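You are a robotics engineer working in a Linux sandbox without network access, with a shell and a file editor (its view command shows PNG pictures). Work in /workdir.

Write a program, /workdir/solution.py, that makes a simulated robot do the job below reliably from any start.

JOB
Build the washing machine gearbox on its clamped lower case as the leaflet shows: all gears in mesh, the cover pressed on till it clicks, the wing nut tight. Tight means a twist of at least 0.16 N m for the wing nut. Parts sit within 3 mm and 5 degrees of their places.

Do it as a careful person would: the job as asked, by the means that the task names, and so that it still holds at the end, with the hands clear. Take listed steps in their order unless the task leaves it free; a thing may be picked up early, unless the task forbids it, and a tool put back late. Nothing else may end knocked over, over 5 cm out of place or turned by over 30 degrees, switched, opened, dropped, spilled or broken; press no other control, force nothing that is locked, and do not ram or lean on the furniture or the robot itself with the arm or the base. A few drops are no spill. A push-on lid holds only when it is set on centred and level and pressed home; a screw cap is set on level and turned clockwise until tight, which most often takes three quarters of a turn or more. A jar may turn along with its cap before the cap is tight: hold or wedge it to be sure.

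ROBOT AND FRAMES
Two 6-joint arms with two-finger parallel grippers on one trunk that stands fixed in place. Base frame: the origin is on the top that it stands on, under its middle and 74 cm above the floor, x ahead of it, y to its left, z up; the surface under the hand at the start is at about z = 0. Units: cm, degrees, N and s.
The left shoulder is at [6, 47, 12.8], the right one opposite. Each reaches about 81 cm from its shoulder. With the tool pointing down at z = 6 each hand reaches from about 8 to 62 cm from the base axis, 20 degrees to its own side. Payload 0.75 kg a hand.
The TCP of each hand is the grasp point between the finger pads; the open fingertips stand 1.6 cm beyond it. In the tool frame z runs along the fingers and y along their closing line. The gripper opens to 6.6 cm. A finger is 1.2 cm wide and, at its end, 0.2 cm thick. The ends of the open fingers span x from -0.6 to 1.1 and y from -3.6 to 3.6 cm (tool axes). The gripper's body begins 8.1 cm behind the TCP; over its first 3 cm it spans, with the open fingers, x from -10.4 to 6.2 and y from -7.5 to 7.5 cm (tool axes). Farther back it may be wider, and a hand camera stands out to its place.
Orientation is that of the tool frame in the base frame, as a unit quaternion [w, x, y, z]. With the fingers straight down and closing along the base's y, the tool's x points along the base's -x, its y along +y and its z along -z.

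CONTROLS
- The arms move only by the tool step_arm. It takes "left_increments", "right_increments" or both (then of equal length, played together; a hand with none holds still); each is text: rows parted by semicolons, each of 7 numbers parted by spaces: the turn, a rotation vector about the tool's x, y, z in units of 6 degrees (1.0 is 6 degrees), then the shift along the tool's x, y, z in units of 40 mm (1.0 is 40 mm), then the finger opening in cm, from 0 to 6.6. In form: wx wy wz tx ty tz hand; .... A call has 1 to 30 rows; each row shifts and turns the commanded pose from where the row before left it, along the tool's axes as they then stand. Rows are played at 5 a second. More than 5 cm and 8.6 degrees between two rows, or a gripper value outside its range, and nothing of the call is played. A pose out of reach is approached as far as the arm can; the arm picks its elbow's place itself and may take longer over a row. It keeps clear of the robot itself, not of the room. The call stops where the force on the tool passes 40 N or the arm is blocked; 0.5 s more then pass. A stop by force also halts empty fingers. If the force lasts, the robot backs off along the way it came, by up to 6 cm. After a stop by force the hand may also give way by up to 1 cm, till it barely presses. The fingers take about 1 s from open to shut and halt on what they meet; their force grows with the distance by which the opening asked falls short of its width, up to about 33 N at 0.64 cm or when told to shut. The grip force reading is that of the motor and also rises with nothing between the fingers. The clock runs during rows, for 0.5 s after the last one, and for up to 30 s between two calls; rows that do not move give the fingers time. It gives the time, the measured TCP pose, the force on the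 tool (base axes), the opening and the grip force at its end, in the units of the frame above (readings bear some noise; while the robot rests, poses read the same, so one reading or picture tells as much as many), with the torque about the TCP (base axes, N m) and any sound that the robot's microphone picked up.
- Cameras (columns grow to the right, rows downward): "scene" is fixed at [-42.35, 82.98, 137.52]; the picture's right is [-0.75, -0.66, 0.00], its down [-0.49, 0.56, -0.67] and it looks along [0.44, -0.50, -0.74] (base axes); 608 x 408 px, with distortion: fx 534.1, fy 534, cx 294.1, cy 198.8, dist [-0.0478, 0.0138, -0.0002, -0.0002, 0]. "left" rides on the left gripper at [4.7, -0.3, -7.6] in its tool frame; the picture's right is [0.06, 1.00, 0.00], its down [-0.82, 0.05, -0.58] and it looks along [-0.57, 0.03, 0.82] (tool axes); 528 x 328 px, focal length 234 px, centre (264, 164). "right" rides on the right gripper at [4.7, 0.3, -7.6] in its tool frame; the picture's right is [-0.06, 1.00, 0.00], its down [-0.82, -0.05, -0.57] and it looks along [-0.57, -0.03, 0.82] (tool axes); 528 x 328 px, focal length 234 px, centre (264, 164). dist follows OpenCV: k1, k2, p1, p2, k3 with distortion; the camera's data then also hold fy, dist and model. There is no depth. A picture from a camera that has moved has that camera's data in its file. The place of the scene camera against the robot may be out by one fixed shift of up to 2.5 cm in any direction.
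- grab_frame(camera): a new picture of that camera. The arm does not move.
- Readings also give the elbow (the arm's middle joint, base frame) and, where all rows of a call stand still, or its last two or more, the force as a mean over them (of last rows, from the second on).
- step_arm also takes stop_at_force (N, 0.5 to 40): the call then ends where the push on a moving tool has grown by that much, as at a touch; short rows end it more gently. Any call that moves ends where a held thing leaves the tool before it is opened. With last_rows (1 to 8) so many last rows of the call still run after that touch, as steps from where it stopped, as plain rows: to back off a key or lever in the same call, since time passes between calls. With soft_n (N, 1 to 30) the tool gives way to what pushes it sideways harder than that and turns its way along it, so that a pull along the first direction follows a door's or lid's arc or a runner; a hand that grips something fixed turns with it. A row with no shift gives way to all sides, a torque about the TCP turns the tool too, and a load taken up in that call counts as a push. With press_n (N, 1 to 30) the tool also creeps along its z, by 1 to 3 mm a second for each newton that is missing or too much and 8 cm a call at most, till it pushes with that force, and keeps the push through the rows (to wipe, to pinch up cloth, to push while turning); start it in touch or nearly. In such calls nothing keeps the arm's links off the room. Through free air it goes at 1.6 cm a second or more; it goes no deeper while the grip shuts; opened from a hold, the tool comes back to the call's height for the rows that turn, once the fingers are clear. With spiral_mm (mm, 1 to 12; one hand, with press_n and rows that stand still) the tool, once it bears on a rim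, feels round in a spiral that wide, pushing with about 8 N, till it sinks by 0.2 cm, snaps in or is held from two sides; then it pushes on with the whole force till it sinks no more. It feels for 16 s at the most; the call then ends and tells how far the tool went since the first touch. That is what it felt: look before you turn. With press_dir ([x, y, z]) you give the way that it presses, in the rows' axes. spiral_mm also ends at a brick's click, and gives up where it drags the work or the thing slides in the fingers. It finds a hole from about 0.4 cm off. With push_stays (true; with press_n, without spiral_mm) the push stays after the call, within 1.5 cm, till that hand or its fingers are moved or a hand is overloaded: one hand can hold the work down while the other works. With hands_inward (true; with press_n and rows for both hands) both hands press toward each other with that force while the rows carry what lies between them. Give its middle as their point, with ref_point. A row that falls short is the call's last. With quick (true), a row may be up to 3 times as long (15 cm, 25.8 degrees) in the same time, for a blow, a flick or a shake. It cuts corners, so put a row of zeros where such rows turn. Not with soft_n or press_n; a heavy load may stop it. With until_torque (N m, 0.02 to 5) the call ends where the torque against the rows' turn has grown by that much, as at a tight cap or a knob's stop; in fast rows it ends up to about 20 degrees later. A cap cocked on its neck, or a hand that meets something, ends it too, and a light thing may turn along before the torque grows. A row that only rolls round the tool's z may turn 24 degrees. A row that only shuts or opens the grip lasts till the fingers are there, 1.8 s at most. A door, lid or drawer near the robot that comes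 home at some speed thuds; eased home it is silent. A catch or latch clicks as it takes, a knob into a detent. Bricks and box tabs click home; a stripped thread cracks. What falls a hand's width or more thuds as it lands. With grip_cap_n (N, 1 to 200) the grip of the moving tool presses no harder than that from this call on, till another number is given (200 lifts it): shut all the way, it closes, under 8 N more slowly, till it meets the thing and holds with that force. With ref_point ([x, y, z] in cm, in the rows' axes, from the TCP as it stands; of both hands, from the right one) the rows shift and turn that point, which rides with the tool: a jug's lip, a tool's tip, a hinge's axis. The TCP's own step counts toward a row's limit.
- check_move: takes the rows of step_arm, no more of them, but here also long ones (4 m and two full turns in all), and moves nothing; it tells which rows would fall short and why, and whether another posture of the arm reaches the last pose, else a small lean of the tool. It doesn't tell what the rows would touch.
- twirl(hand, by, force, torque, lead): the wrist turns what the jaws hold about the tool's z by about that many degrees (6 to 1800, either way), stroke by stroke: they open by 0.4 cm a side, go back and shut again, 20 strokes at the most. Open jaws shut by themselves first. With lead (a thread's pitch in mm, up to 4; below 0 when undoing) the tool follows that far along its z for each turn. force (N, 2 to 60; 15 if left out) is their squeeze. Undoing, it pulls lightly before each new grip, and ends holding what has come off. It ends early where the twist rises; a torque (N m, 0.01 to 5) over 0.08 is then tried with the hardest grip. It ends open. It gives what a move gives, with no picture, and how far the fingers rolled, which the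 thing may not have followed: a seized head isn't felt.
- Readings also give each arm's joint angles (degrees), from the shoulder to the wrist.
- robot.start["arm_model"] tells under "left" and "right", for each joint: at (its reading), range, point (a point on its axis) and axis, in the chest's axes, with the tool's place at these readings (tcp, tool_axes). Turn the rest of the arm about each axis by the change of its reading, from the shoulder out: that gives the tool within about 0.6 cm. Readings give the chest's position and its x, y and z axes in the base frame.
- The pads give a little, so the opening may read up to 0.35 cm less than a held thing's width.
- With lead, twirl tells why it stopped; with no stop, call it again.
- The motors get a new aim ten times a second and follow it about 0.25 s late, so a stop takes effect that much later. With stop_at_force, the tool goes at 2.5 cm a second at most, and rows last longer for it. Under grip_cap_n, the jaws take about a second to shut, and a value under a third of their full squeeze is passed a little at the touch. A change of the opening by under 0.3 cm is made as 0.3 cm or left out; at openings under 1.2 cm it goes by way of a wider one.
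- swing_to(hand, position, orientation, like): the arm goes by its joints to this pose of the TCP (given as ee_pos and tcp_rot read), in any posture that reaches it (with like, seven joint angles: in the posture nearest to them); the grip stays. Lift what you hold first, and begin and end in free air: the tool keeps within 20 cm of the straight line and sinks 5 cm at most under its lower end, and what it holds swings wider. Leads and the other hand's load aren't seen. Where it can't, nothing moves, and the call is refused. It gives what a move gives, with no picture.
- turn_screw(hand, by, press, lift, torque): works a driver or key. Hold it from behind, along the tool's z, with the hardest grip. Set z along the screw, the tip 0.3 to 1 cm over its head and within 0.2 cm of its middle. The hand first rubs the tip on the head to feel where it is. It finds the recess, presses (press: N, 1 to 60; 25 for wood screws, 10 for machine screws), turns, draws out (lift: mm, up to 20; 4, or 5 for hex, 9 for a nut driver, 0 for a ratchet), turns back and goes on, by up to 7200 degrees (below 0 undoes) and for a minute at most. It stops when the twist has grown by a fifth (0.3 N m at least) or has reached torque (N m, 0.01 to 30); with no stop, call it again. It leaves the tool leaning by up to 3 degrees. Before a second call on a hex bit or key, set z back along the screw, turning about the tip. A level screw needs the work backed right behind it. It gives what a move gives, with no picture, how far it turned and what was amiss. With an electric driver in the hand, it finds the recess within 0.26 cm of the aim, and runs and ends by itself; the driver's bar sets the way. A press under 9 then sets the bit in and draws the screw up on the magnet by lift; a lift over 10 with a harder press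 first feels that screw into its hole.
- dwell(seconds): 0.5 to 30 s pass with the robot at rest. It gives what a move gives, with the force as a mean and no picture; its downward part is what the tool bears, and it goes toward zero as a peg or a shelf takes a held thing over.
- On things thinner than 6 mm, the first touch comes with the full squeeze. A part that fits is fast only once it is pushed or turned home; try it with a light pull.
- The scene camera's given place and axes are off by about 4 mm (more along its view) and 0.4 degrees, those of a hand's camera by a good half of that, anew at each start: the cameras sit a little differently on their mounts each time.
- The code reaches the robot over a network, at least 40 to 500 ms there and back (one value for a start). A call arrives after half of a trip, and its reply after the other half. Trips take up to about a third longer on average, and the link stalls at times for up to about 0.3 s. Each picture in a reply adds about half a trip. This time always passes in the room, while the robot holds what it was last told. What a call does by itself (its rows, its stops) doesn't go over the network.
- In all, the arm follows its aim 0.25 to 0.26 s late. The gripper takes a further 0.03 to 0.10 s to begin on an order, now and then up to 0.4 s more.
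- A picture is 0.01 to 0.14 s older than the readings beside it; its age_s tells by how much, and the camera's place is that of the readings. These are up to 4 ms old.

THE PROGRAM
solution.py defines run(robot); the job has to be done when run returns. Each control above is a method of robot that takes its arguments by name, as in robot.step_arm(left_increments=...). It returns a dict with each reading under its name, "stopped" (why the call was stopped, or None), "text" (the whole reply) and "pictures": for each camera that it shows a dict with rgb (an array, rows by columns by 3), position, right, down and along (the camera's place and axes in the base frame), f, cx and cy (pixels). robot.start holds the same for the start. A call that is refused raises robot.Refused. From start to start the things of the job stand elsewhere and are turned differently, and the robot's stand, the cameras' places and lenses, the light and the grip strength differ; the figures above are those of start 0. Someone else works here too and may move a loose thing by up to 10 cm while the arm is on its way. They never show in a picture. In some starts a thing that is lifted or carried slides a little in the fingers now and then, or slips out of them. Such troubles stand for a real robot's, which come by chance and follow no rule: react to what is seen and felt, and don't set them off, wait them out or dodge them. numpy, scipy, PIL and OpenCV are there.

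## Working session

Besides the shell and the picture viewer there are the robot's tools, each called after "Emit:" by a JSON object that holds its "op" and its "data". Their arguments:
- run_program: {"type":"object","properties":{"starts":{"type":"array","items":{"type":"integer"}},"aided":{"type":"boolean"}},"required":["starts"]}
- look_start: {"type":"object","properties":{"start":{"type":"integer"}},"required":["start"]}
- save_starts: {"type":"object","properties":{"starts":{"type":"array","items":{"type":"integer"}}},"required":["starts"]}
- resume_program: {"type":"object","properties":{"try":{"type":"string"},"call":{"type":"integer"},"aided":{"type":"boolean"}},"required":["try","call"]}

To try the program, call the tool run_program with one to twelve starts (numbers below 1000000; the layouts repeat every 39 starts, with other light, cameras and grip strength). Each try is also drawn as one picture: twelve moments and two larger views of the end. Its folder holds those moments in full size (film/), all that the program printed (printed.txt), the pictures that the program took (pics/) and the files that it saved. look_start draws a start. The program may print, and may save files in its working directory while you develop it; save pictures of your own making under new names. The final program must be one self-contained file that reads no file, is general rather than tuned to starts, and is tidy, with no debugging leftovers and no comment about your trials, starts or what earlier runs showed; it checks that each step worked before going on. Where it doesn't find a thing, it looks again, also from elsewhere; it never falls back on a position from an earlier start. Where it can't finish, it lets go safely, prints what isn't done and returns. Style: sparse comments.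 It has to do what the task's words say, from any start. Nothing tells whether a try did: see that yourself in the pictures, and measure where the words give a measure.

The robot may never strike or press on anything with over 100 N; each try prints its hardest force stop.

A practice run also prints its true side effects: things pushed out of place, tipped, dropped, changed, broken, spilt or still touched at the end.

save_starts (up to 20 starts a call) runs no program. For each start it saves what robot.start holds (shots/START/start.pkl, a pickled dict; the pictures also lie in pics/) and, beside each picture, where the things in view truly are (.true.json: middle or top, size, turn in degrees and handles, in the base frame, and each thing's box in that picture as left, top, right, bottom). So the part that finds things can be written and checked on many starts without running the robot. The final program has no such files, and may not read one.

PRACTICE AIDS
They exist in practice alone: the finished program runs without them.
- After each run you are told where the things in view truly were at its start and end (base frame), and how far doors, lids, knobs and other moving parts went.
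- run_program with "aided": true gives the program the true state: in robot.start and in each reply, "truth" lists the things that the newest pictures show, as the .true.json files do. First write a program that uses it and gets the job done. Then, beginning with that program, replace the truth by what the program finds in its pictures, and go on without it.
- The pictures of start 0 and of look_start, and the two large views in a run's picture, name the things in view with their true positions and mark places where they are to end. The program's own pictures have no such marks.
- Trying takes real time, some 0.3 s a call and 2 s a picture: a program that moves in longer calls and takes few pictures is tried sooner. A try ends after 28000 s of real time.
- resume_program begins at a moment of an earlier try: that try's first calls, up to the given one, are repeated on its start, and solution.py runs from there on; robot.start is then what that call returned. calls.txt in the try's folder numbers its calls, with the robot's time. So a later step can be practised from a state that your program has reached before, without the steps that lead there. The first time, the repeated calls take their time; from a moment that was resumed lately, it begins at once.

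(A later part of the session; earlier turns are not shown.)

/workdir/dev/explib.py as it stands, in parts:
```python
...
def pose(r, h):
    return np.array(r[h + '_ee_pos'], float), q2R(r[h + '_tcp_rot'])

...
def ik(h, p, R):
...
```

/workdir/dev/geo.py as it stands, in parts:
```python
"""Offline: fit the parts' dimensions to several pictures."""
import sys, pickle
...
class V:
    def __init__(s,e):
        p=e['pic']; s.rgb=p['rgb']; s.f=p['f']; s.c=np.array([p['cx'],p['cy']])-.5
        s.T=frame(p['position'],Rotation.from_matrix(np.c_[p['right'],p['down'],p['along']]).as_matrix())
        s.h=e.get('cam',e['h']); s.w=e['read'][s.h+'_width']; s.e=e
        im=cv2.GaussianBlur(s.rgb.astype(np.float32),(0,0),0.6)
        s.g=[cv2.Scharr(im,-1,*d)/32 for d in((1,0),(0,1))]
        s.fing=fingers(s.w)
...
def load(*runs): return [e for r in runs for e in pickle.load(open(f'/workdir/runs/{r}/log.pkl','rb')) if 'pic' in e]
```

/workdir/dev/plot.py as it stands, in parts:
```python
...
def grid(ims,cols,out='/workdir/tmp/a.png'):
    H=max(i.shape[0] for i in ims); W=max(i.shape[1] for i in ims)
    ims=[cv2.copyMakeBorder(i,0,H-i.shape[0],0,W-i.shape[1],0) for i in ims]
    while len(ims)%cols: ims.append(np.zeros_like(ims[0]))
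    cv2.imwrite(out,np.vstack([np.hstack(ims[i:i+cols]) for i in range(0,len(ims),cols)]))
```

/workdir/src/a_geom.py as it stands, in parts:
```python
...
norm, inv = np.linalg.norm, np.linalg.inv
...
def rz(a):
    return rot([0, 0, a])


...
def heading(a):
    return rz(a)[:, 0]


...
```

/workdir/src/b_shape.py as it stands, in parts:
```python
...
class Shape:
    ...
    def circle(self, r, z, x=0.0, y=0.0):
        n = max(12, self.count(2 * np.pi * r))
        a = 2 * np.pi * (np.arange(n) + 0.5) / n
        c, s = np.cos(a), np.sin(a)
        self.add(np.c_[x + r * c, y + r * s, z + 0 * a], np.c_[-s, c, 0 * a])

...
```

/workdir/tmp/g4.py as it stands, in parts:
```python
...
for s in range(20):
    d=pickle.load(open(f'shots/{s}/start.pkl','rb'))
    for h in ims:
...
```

```bash
cd /workdir && cat dev/plot.py | head -12; cat > tmp/g6.py <<'EOF'
import sys; sys.path.insert(0,'dev')
from geo import *
import explib as X
L=pickle.load(open('runs/008_start0/log.pkl','rb'))
Rr=rz(48.27)
out=[]
for e in L:
    r=e['read']; q=X.ik(e['h'],*X.pose(r,e['h'])); qc=X.ik(e['h'],*e['cmd']); out.append('%-6s'%e['tag']+' '.join('%5.2f'%v for v in (np.array(r['right_ee_pos'])-e['cmd'][0])@Rr)+' |'+' '.join('%5.2f'%v for v in (q-qc)[:5]))
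n=len(out)//3
for i in range(n): print('   '.join(out[i::n][:3]))
EOF
python3 tmp/g6.py
```

```text
import cv2, numpy as np
COL=[(255,0,0),(0,0,255),(0,150,0),(200,0,200),(0,160,200),(0,0,0),(150,150,0)]
def plot(series, W=900, H=220, title='', lines=True):
    im=np.full((H,W,3),255,np.uint8)
    series=[(np.arange(len(s)),np.asarray(s,float)) if not isinstance(s,tuple) else (np.asarray(s[0],float),np.asarray(s[1],float)) for s in series]
    x0=min(s[0].min() for s in series); x1=max(s[0].max() for s in series)+1e-9
    y0=min(np.nanmin(s[1]) for s in series); y1=max(np.nanmax(s[1]) for s in series)+1e-9
    X=lambda x:50+(x-x0)/(x1-x0)*(W-60); Y=lambda y:H-15-(y-y0)/(y1-y0)*(H-30)
    def ticks(a,b):
        st=10**np.floor(np.log10((b-a)/3)); st*= 5 if (b-a)/st>20 else 2 if (b-a)/st>8 else 1
        return np.arange(np.ceil(a/st),np.floor(b/st)+1)*st
    for y in ticks(y0,y1):
plain  0.31 -0.04 -1.99 |-0.08  2.30  0.08  0.04  0.07   swing  0.37 -0.09 -1.99 |-0.16  2.43 -0.10  0.07  0.13   zero   0.31 -0.13 -1.94 |-0.20  2.30 -0.01  0.08  0.17
plain  0.28 -0.12 -1.95 |-0.18  2.24  0.10  0.07  0.11   swing  0.32 -0.13 -1.96 |-0.21  2.33 -0.01  0.09  0.14    zero  0.30 -0.13 -1.94 |-0.20  2.27  0.03  0.08  0.16
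plain  0.36 -0.09 -1.92 |-0.16  2.43 -0.22  0.07  0.25   swing  0.32 -0.09 -1.91 |-0.16  2.34 -0.12  0.08  0.23    zero  0.29 -0.12 -1.94 |-0.18  2.24  0.07  0.07  0.14
plain  0.31 -0.07 -1.96 |-0.13  2.33  0.00  0.07  0.12   swing  0.35 -0.07 -1.92 |-0.14  2.42 -0.21  0.09  0.24   zero   0.30 -0.18 -1.94 |-0.27  2.28  0.03  0.10  0.15
plain  0.25 -0.06 -1.90 |-0.12  2.23  0.04  0.08  0.18   swing  0.29 -0.14 -1.86 |-0.24  2.32 -0.16  0.11  0.30    zero  0.31 -0.16 -1.95 |-0.25  2.29  0.02  0.09  0.14
plain  0.25 -0.11 -1.86 |-0.19  2.23 -0.03  0.10  0.25   swing  0.33 -0.13 -1.87 |-0.23  2.41 -0.27  0.12  0.31    zero  0.30 -0.15 -1.95 |-0.24  2.28  0.04  0.09  0.13
plain  0.18 -0.06 -1.91 |-0.13  2.12  0.23  0.10  0.10   swing  0.31 -0.06 -1.93 |-0.14  2.40 -0.13  0.11  0.19   zero   0.36 -0.09 -1.94 |-0.17  2.43 -0.19  0.08  0.21
plain  0.19 -0.02 -1.91 |-0.08  2.17  0.17  0.10  0.12   swing  0.24 -0.08 -1.86 |-0.16  2.26 -0.06  0.12  0.25    zero  0.35 -0.09 -1.95 |-0.16  2.42 -0.15  0.08  0.19
plain  0.29  0.02 -1.85 |-0.06  2.28 -0.08  0.15  0.10   swing  0.29 -0.12 -1.89 |-0.23  2.37 -0.15  0.14  0.23    zero  0.34 -0.09 -1.95 |-0.16  2.39 -0.11  0.08  0.18
plain  0.26 -0.02 -1.93 |-0.10  2.35 -0.03  0.12  0.14   swing  0.28 -0.05 -1.91 |-0.13  2.38 -0.12  0.13  0.19   zero   0.29 -0.19 -1.99 |-0.29  2.29  0.11  0.12  0.05
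plain  0.22 -0.07 -1.87 |-0.16  2.27 -0.04  0.14  0.22   swing  0.27 -0.10 -1.85 |-0.20  2.35 -0.18  0.15  0.29    zero  0.27 -0.18 -2.00 |-0.28  2.25  0.19  0.12  0.01
plain  0.20 -0.10 -1.89 |-0.21  2.23  0.08  0.16  0.15   swing  0.25 -0.05 -1.86 |-0.14  2.35 -0.16  0.15  0.26    zero  0.26 -0.18 -2.00 |-0.27  2.24  0.21  0.11  0.00
plain  0.26 -0.08 -1.89 |-0.19  2.38 -0.13  0.16  0.21   swing  0.20 -0.11 -1.84 |-0.22  2.23 -0.02  0.17  0.24   zero   0.27 -0.13 -1.99 |-0.21  2.27  0.16  0.11  0.03
plain  0.24 -0.01 -1.83 |-0.08  2.28 -0.08  0.09  0.16   swing  0.20 -0.07 -1.80 |-0.15  2.18 -0.00  0.09  0.17    zero  0.26 -0.08 -2.00 |-0.16  2.25  0.21  0.09  0.00
plain  0.20 -0.10 -1.79 |-0.21  2.26 -0.14  0.19  0.33   swing  0.18 -0.10 -1.87 |-0.21  2.25  0.03  0.19  0.17    zero  0.24 -0.08 -1.99 |-0.15  2.22  0.23  0.09  0.01
plain  0.23 -0.06 -1.83 |-0.15  2.28 -0.07  0.12  0.14   swing  0.21 -0.15 -1.80 |-0.29  2.29 -0.16  0.21  0.32   zero   0.28 -0.16 -1.99 |-0.27  2.31  0.11  0.13  0.04
plain  0.22 -0.03 -1.86 |-0.13  2.35 -0.12  0.19  0.22   swing  0.21 -0.07 -1.79 |-0.20  2.33 -0.22  0.21  0.35    zero  0.25 -0.15 -1.99 |-0.24  2.25  0.19  0.12  0.01
plain  0.17 -0.06 -1.91 |-0.18  2.29  0.07  0.20  0.09   swing  0.21 -0.12 -1.82 |-0.29  2.22  0.01  0.28  0.04    zero  0.24 -0.15 -1.99 |-0.24  2.22  0.23  0.12  0.00
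still  0.23 -0.09 -2.04 |-0.14  2.13  0.43  0.06 -0.10   dwell  0.29 -0.14 -1.98 |-0.21  2.25  0.13  0.08  0.07   zero   0.24 -0.11 -2.00 |-0.20  2.25  0.22  0.12 -0.01
still  0.29 -0.12 -2.01 |-0.17  2.20  0.29  0.02 -0.13    dwell 0.25 -0.09 -2.01 |-0.15  2.17  0.31  0.06 -0.02    zero  0.23 -0.11 -2.00 |-0.20  2.22  0.26  0.12 -0.03
still  0.25 -0.10 -1.96 |-0.15  2.12  0.32  0.03 -0.08   dwell  0.24 -0.06 -1.97 |-0.11  2.17  0.24  0.06  0.04    zero  0.21 -0.10 -2.00 |-0.18  2.20  0.30  0.11 -0.04
still  0.22 -0.09 -2.00 |-0.16  2.15  0.34  0.09 -0.03    dwell 0.22 -0.05 -1.97 |-0.07  2.05  0.43  0.00 -0.12   zero   0.25 -0.05 -2.01 |-0.12  2.28  0.20  0.11 -0.02
still  0.24 -0.06 -1.93 |-0.10  2.14  0.25  0.03 -0.03   dwell  0.21 -0.04 -1.92 |-0.06  2.06  0.33  0.01 -0.03    zero  0.23 -0.05 -2.02 |-0.12  2.26  0.25  0.11 -0.06
still  0.31 -0.15 -1.95 |-0.25  2.36 -0.05  0.12  0.14    dwell 0.19 -0.04 -1.95 |-0.05  2.00  0.47  0.00 -0.12    zero  0.22 -0.05 -2.02 |-0.12  2.23  0.30  0.11 -0.07
still  0.27 -0.14 -1.92 |-0.24  2.31 -0.02  0.13  0.17   dwell  0.24 -0.12 -2.01 |-0.19  2.19  0.30  0.10 -0.04   zero   0.21 -0.09 -1.93 |-0.20  2.28  0.04  0.19  0.23
still  0.18 -0.07 -1.95 |-0.14  2.14  0.28  0.11  0.03    dwell 0.21 -0.12 -2.00 |-0.19  2.13  0.36  0.09 -0.04    zero  0.20 -0.05 -1.93 |-0.12  2.19  0.18  0.12  0.08
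still  0.15 -0.10 -1.99 |-0.21  2.17  0.31  0.19  0.07   dwell  0.25 -0.09 -1.95 |-0.14  2.16  0.26  0.04 -0.06    zero  0.18 -0.05 -1.93 |-0.12  2.17  0.22  0.12  0.07
still  0.18 -0.05 -1.90 |-0.12  2.17  0.17  0.13  0.12    dwell 0.23 -0.08 -1.95 |-0.12  2.13  0.29  0.03 -0.07   zero   0.31 -0.11 -1.82 |-0.21  2.41 -0.34  0.15  0.38
still  0.13 -0.05 -1.99 |-0.13  2.11  0.43  0.13 -0.09   dwell  0.26 -0.08 -1.96 |-0.13  2.20  0.23  0.04 -0.07    zero  0.31 -0.08 -1.85 |-0.17  2.42 -0.30  0.14  0.33
still  0.07 -0.10 -1.92 |-0.19  1.99  0.47  0.16 -0.01    dwell 0.21 -0.07 -1.96 |-0.12  2.11  0.35  0.04 -0.11    zero  0.29 -0.07 -1.85 |-0.16  2.38 -0.24  0.14  0.31
still  0.15 -0.18 -1.87 |-0.31  2.14  0.17  0.19  0.14   dwell  0.27 -0.02 -1.99 |-0.06  2.24  0.22  0.03 -0.11   zero   0.29 -0.12 -1.87 |-0.23  2.39 -0.20  0.16  0.26
still  0.10 -0.12 -1.92 |-0.20  2.01  0.47  0.10 -0.14    dwell 0.25 -0.01 -1.99 |-0.05  2.20  0.28  0.03 -0.13    zero  0.26 -0.11 -1.87 |-0.22  2.35 -0.14  0.16  0.25
still  0.17 -0.11 -1.88 |-0.23  2.22  0.09  0.19  0.14   dwell  0.24 -0.08 -2.01 |-0.14  2.21  0.32  0.06 -0.17    zero  0.25 -0.11 -1.87 |-0.22  2.32 -0.10  0.16  0.23
still  0.11 -0.10 -1.81 |-0.21  2.11  0.11  0.20  0.22    dwell 0.22 -0.07 -2.01 |-0.12  2.17  0.38  0.05 -0.19   zero   0.25 -0.07 -1.88 |-0.14  2.27  0.02  0.09  0.07
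still  0.15 -0.04 -1.80 |-0.11  2.13  0.09  0.12  0.13   dwell  0.23 -0.15 -2.03 |-0.26  2.27  0.27  0.15 -0.08    zero  0.23 -0.06 -1.88 |-0.13  2.23  0.07  0.09  0.05
still  0.16 -0.01 -1.84 |-0.07  2.20  0.08  0.12  0.08    dwell 0.21 -0.14 -2.03 |-0.22  2.16  0.44  0.08 -0.24    zero  0.22 -0.05 -1.88 |-0.12  2.21  0.09  0.08  0.05
tiny   0.31 -0.12 -1.99 |-0.19  2.30  0.08  0.07  0.07   dwell  0.23 -0.08 -1.96 |-0.15  2.21  0.23  0.07 -0.09   zero   0.21 -0.03 -1.87 |-0.09  2.21  0.09  0.09  0.06
tiny   0.27 -0.13 -1.95 |-0.18  2.14  0.26  0.03 -0.05    dwell 0.21 -0.07 -1.96 |-0.13  2.17  0.29  0.07 -0.11    zero  0.19 -0.03 -1.91 |-0.09  2.19  0.20  0.08 -0.03
tiny   0.31 -0.16 -1.96 |-0.23  2.25  0.12  0.04 -0.02   dwell  0.31 -0.14 -1.90 |-0.23  2.38 -0.11  0.10  0.09    zero  0.18 -0.03 -1.91 |-0.09  2.16  0.23  0.08 -0.04
tiny   0.20 -0.03 -1.89 |-0.05  2.05  0.29  0.01  0.01    dwell 0.29 -0.13 -1.90 |-0.22  2.34 -0.05  0.10  0.07   zero   0.23 -0.11 -1.83 |-0.21  2.25 -0.04  0.12  0.14
tiny   0.20 -0.08 -1.85 |-0.12  2.05  0.22  0.03  0.08   dwell  0.30 -0.08 -1.89 |-0.19  2.43 -0.22  0.16  0.24    zero  0.22 -0.10 -1.83 |-0.20  2.24 -0.03  0.12  0.14
tiny   0.19 -0.12 -1.86 |-0.18  2.05  0.25  0.05  0.05    dwell 0.27 -0.07 -1.89 |-0.17  2.39 -0.16  0.15  0.22    zero  0.21 -0.10 -1.83 |-0.19  2.21  0.01  0.12  0.13
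tiny   0.17 -0.08 -1.90 |-0.15  2.10  0.24  0.11  0.11   dwell  0.19 -0.14 -1.91 |-0.26  2.24  0.11  0.18  0.11   zero   0.21 -0.07 -1.91 |-0.15  2.25  0.11  0.11 -0.02
tiny   0.13 -0.07 -1.89 |-0.14  2.04  0.32  0.12  0.10    dwell 0.18 -0.12 -1.91 |-0.24  2.21  0.14  0.18  0.10    zero  0.19 -0.06 -1.91 |-0.14  2.21  0.17  0.11 -0.03
tiny   0.15 -0.06 -1.87 |-0.13  2.10  0.20  0.12  0.15   dwell  0.26 -0.10 -1.83 |-0.19  2.31 -0.13  0.12  0.17    zero  0.18 -0.06 -1.91 |-0.14  2.19  0.21  0.11 -0.04
tiny   0.16 -0.05 -1.86 |-0.12  2.13  0.14  0.13  0.18    dwell 0.25 -0.09 -1.83 |-0.18  2.30 -0.11  0.11  0.16   zero   0.22 -0.16 -1.84 |-0.28  2.26 -0.02  0.15  0.11
tiny   0.14 -0.10 -1.75 |-0.20  2.08  0.02  0.15  0.36   dwell  0.22 -0.18 -1.89 |-0.33  2.31 -0.02  0.21  0.16    zero  0.19 -0.15 -1.83 |-0.27  2.19  0.06  0.15  0.10
tiny   0.04 -0.08 -1.86 |-0.16  1.92  0.46  0.15  0.07    dwell 0.19 -0.18 -1.89 |-0.33  2.26  0.06  0.21  0.14    zero  0.17 -0.14 -1.83 |-0.25  2.17  0.09  0.14  0.09
tiny   0.08 -0.12 -1.82 |-0.22  2.00  0.27  0.17  0.18   dwell  0.24 -0.16 -1.82 |-0.31  2.35 -0.20  0.22  0.30   zero   0.18 -0.11 -1.80 |-0.22  2.20 -0.00  0.15  0.16
tiny   0.04 -0.12 -1.71 |-0.20  1.85  0.30  0.11  0.20    dwell 0.19 -0.13 -1.85 |-0.26  2.27 -0.03  0.21  0.21    zero  0.14 -0.07 -1.82 |-0.15  2.13  0.13  0.13  0.09
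tiny  -0.03 -0.04 -1.78 |-0.11  1.83  0.45  0.16  0.17   dwell  0.22 -0.23 -1.88 |-0.40  2.33 -0.05  0.25  0.17    zero  0.13 -0.07 -1.82 |-0.15  2.10  0.17  0.13  0.08
tiny   0.02 -0.10 -1.81 |-0.20  1.93  0.37  0.19  0.15    dwell 0.18 -0.17 -1.88 |-0.29  2.20  0.15  0.16  0.00   zero   0.18 -0.11 -1.85 |-0.22  2.21  0.08  0.15  0.06
tiny   0.01 -0.12 -1.75 |-0.21  1.84  0.41  0.14  0.10   dwell  0.19 -0.13 -1.82 |-0.24  2.23  0.00  0.16  0.12    zero  0.16 -0.11 -1.85 |-0.22  2.18  0.12  0.15  0.05
tiny  -0.03  0.01 -1.67 |-0.03  1.79  0.33  0.11  0.24    dwell 0.16 -0.11 -1.85 |-0.22  2.18  0.12  0.15  0.05    zero  0.16 -0.10 -1.85 |-0.21  2.17  0.14  0.15  0.04
```

```bash
cd /workdir && cat > tmp/g7.py <<'EOF'
import sys; sys.path.insert(0,'dev')
from geo import *
import explib as X
L=pickle.load(open('runs/008_start0/log.pkl','rb'))
for mode in ('swing','plain','still','tiny','dwell','zero'):
    E=[e for e in L if e['tag']==mode]
    c=np.array([e['cmd'][0] for e in E]); r=np.array([e['read']['right_ee_pos'] for e in E]); d=r-c
    t=np.arange(len(E)); A=np.c_[t*0+1,t]; d=d-A@np.linalg.lstsq(A,d,rcond=None)[0]
    print(mode,'sd',d.std(0),'corr round1',[round(np.corrcoef(d[:,k],(c.round(1)-c)[:,k])[0,1],2) for k in (0,1)])
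    q=np.array([X.ik('right',*X.pose(e['read'],'right')) for e in E]); qc=np.array([X.ik('right',*e['cmd']) for e in E])
    print('  dq1',np.diff(q[:,0]).round(2),np.diff(qc[:,0]).mean().round(3)); print('  dq4',np.diff(q[:,2]).round(2),np.diff(qc[:,2]).mean().round(3))
    print('  dx',d[:,0].round(2)); print('  dy',d[:,1].round(2))
print(E[3]['read']['text'][:600])
print([e for e in L if e['tag']=='swing'][3]['read']['text'][:500])
EOF
python3 tmp/g7.py; sed -n 20,26p runs/008_start0/calls.txt | cut -c1-260
```

```text
swing sd [0.026 0.029 0.029] corr round1 [np.float64(-0.06), np.float64(-0.21)]
  dq1 [0.11 0.22 0.19 0.08 0.18 0.26 0.15 0.1  0.27 0.1  0.24 0.09 0.25 0.11 0.1  0.27 0.09] 0.173
  dq4 [0.79 0.58 0.59 0.72 0.56 0.79 0.72 0.55 0.66 0.56 0.64 0.75 0.62 0.63 0.4  0.52 0.81] 0.634
  dx [ 0.01  0.01 -0.02 -0.    0.02  0.04 -0.01 -0.04  0.03 -0.03  0.01 -0.03 -0.02 -0.03 -0.02  0.04 -0.    0.04]
  dy [ 0.02 -0.04 -0.01  0.03 -0.04 -0.    0.04 -0.02 -0.01  0.05  0.01  0.04 -0.04 -0.01 -0.02 -0.03  0.03  0.  ]
plain sd [0.034 0.039 0.036] corr round1 [np.float64(-0.32), np.float64(0.08)]
  dq1 [0.06 0.19 0.2  0.18 0.1  0.23 0.22 0.19 0.13 0.12 0.13 0.19 0.28 0.04 0.24 0.2  0.13] 0.173
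  dq4 [0.71 0.37 0.9  0.71 0.59 0.91 0.59 0.38 0.68 0.62 0.73 0.4  0.65 0.54 0.66 0.54 0.77] 0.634
  dx [-0.01  0.03  0.07  0.02 -0.02  0.02 -0.06 -0.08 -0.03 -0.01 -0.    0.01  0.04 -0.02  0.02  0.03 -0.   -0.  ]
  dy [ 0.03 -0.04  0.04  0.02 -0.01 -0.05 -0.06 -0.02  0.09  0.04 -0.01 -0.05  0.01  0.04 -0.04  0.01  0.03 -0.02]
still sd [0.043 0.04  0.035] corr round1 [np.float64(-0.08), np.float64(0.31)]
  dq1 [0.14 0.19 0.15 0.23 0.02 0.19 0.26 0.1  0.26 0.17 0.11 0.06 0.29 0.15 0.19 0.28 0.22] 0.173
  dq4 [0.55 0.72 0.7  0.58 0.36 0.68 0.95 0.67 0.49 0.88 0.66 0.32 0.9  0.22 0.61 0.56 0.57] 0.634
  dx [-0.04  0.03 -0.   -0.02 -0.03  0.1   0.07 -0.03 -0.02 -0.04 -0.05 -0.05  0.06 -0.    0.04  0.01 -0.01 -0.02]
  dy [-0.01  0.02  0.   -0.01  0.03  0.03  0.02  0.   -0.04  0.02 -0.01 -0.08 -0.06 -0.05  0.01 -0.02  0.05  0.09]
tiny sd [0.042 0.026 0.04 ] corr round1 [np.float64(0.16), np.float64(-0.21)]
  dq1 [0.17 0.12 0.35 0.1  0.11 0.2  0.18 0.18 0.18 0.1  0.21 0.11 0.2  0.26 0.09 0.17 0.36] 0.173
  dq4 [0.88 0.55 0.85 0.59 0.7  0.64 0.73 0.52 0.57 0.5  1.06 0.42 0.64 0.75 0.51 0.62 0.49] 0.634
  dx [ 0.02  0.01  0.08 -0.08 -0.03  0.01 -0.02 -0.03 -0.01 -0.    0.04 -0.03  0.04  0.03 -0.06  0.03  0.05 -0.05]
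  dy [ 0.01 -0.02  0.    0.02 -0.   -0.02  0.   -0.01  0.03  0.06  0.01 -0.03 -0.01 -0.03 -0.02 -0.01 -0.02  0.06]
dwell sd [0.036 0.036 0.042] corr round1 [np.float64(-0.01), np.float64(-0.31)]
  dq1 [0.27 0.22 0.03 0.22 0.18 0.24 0.09 0.05 0.29 0.09 0.22 0.1  0.24 0.04 0.2  0.09 0.34] 0.173
  dq4 [0.81 0.77 0.65 0.63 0.64 0.65 0.74 0.59 0.6  0.28 0.51 0.93 0.37 0.7  0.41 0.73 0.63] 0.634
  dx [ 0.08 -0.02 -0.06  0.02  0.   -0.01 -0.04 -0.02  0.02 -0.03  0.06  0.   -0.02 -0.01  0.02  0.01  0.05 -0.05]
  dy [-0.03 -0.01 -0.01 -0.04 -0.01  0.01  0.06  0.01 -0.04  0.01  0.04  0.07 -0.04  0.04 -0.04 -0.01 -0.06 -0.01]
zero sd [0.036 0.032 0.045] corr round1 [np.float64(-0.17), np.float64(-0.4)]
  dq1 [0.1  0.27 0.04 0.25 0.12 0.24 0.25 0.09 0.17 0.15 0.27 0.22 0.06 0.23 0.05 0.25 0.17] 0.173
  dq4 [0.74 0.47 0.98 0.72 0.61 0.76 0.62 0.48 0.25 0.76 0.83 0.68 0.47 0.76 0.46 0.6  0.66] 0.634
  dx [-0.01  0.03  0.01  0.04 -0.01  0.03 -0.03 -0.06 -0.05  0.03  0.04 -0.02 -0.07  0.02 -0.02  0.06  0.01  0.01]
  dy [ 0.   -0.04  0.07 -0.04 -0.02 -0.03 -0.02  0.03 -0.02  0.05  0.02  0.03  0.03 -0.    0.02 -0.03 -0.02 -0.03]
t: 142.7
left_ee_pos: [30.03, 34.99, 24.61]
left_tcp_rot: [-0.005, 0.0, 1.0, 0.003]
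left_contact_force: [-0.4, 0.6, -0.4]
left_wrist_torque: [-0.01, 0.03, 0.0]
left_width: 6.59
left_grip_force: 0.0
left_joint angles: [26.6, -16.6, 0.0, 104.1, -0.1, 93.3, 26.6]
left_elbow: [3.41, 48.29, 43.32]
right_ee_pos: [36.37, -9.81, 20.21]
right_tcp_rot: [0.1, -0.407, 0.907, 0.044]
right_contact_force: [6.4, 7.1, 3.6]
right_wrist_torque: [-0.06, 0.13, -0.02]
right_width: 6.59
right_grip_force: 0.1
right_joint angles: [51.0, 15.4, 0.0, 75.5, -0.7, 76.7, 2.8]
right_elbow: [14.61, -36.38, 40.2]
right joints 
t: 82.3
left_ee_pos: [30.06, 34.99, 24.55]
left_tcp_rot: [-0.006, 0.0, 1.0, 0.004]
left_contact_force: [0.7, -0.2, 0.2]
left_wrist_torque: [0.01, -0.01, 0.0]
left_width: 6.59
left_grip_force: 0.0
left_joint angles: [26.6, -16.5, 0.0, 104.1, -0.1, 93.3, 26.6]
left_elbow: [3.48, 48.3, 43.31]
right_ee_pos: [36.32, -9.69, 20.28]
right_tcp_rot: [0.1, -0.407, 0.907, 0.044]
right_contact_force: [5.9, 7.7, 2.4]
right_wrist_torque: [-0.1, 0.09, -0.02]
right_width: 6.59
right_grip_force: 0.1
right_joint a
20 18.7 s step_arm
21 19.5 s step_arm
22 20.8 s swing_to
23 22.2 s step_arm
24 23.6 s step_arm
25 25.1 s step_arm
26 26.5 s step_arm
```

```bash
cd /workdir && cat > tmp/g8.py <<'EOF'
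import sys; sys.path.insert(0,'dev')
from geo import *
import explib as X
L=pickle.load(open('runs/008_start0/log.pkl','rb'))
for mode in ('swing','plain','still','dwell','zero'):
    E=[e for e in L if e['tag']==mode]
    c=np.array([e['cmd'][0] for e in E]); r=np.array([e['read']['right_ee_pos'] for e in E]); d=r-c
    t=np.arange(len(E)); A=np.c_[t*0+1,t]; dt=lambda d:d-A@np.linalg.lstsq(A,d,rcond=None)[0]
    print(mode); print(np.diff(r,axis=0).T.round(2))
print(np.diff(c,axis=0)[0])
EOF
python3 tmp/g8.py
```

```text
swing
[[-0.16 -0.19 -0.15 -0.14 -0.14 -0.22 -0.19 -0.09 -0.22 -0.13 -0.2  -0.15 -0.18 -0.15 -0.1  -0.21 -0.12]
 [-0.06  0.03  0.04 -0.08  0.04  0.04 -0.06  0.01  0.05 -0.04  0.03 -0.08  0.03 -0.02 -0.01  0.06 -0.03]
 [-0.17 -0.15 -0.21 -0.14 -0.21 -0.26 -0.13 -0.23 -0.22 -0.14 -0.21 -0.18 -0.16 -0.27 -0.13 -0.19 -0.23]]
plain
[[-0.12 -0.12 -0.21 -0.2  -0.12 -0.24 -0.18 -0.12 -0.14 -0.15 -0.15 -0.13 -0.22 -0.12 -0.16 -0.19 -0.16]
 [-0.07  0.08 -0.02 -0.03 -0.03 -0.01  0.04  0.11 -0.05 -0.05 -0.04  0.07  0.03 -0.08  0.05  0.02 -0.05]
 [-0.16 -0.17 -0.24 -0.14 -0.16 -0.25 -0.2  -0.14 -0.28 -0.14 -0.22 -0.2  -0.14 -0.16 -0.24 -0.23 -0.25]]
still
[[-0.09 -0.2  -0.18 -0.17 -0.04 -0.19 -0.27 -0.15 -0.18 -0.18 -0.16 -0.05 -0.23 -0.12 -0.2  -0.18 -0.17]
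 [ 0.03 -0.02 -0.01  0.04  0.   -0.01 -0.02 -0.04  0.06 -0.03 -0.07  0.01  0.01  0.06 -0.03  0.07  0.04]
 [-0.17 -0.15 -0.24 -0.13 -0.22 -0.17 -0.23 -0.24 -0.11 -0.29 -0.13 -0.15 -0.25 -0.16 -0.13 -0.19 -0.24]]
dwell
[[-0.25 -0.19 -0.08 -0.17 -0.16 -0.19 -0.13 -0.11 -0.21 -0.06 -0.21 -0.18 -0.14 -0.12 -0.16 -0.12 -0.25]
 [ 0.02  0.   -0.03  0.03  0.02  0.05 -0.05 -0.05  0.05  0.03  0.03 -0.11  0.08 -0.08  0.03 -0.05  0.05]
 [-0.19 -0.15 -0.29 -0.14 -0.21 -0.23 -0.22 -0.22 -0.13 -0.14 -0.19 -0.22 -0.12 -0.26 -0.13 -0.26 -0.14]]
zero
[[-0.13 -0.18 -0.13 -0.22 -0.12 -0.22 -0.2  -0.15 -0.08 -0.16 -0.22 -0.21 -0.08 -0.2  -0.08 -0.22 -0.16]
 [-0.04  0.11 -0.11  0.03 -0.01  0.01  0.05 -0.05  0.07 -0.02  0.01  0.   -0.03  0.02 -0.05  0.01  0.  ]
 [-0.2  -0.2  -0.25 -0.2  -0.2  -0.21 -0.21 -0.12 -0.09 -0.25 -0.21 -0.19 -0.16 -0.28 -0.13 -0.16 -0.25]]
[-0.156  0.005 -0.2  ]
```

```bash
cd /workdir && cat > tmp/g9.py <<'EOF'
import sys; sys.path.insert(0,'dev')
from geo import *
ims=[]
for s in range(20):
    p=pickle.load(open(f'shots/{s}/start.pkl','rb'))['pictures']['scene']
    R=np.c_[p['right'],p['down'],p['along']]; pr=lambda P:(lambda c:np.array([p['cx'],p['cy']])+p['f']*c[:2]/c[2])((np.array(P,float)-p['position'])@R)
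    c=pr([0,0,18]); half=p['f']*45/norm(p['position']-[0,0,18]); k=180/half
    M=np.array([[k,0,180-k*c[0]],[0,k,180-k*c[1]]]); im=cv2.warpAffine((255*(p['rgb'][...,::-1]/255.)**.7).astype(np.uint8),M,(360,360),flags=cv2.INTER_CUBIC)
    for a in range(0,360,20): cv2.circle(im,tuple((M@np.r_[pr(8*heading(a)),1]).astype(int).tolist()),1,(0,0,255),-1)
    cv2.circle(im,tuple((M@np.r_[pr([15,0,0]),1]).astype(int).tolist()),2,(0,255,255),-1)
    for z in range(0,60,10): cv2.circle(im,tuple((M@np.r_[pr([0,0,z]),1]).astype(int).tolist()),1,(0,0,255),-1)
    cv2.putText(im,str(s),(5,20),0,.7,(0,255,255),1); ims.append(im)
grid(ims[:15],5)
EOF
python3 tmp/g9.py
```

```text
(no output)
```

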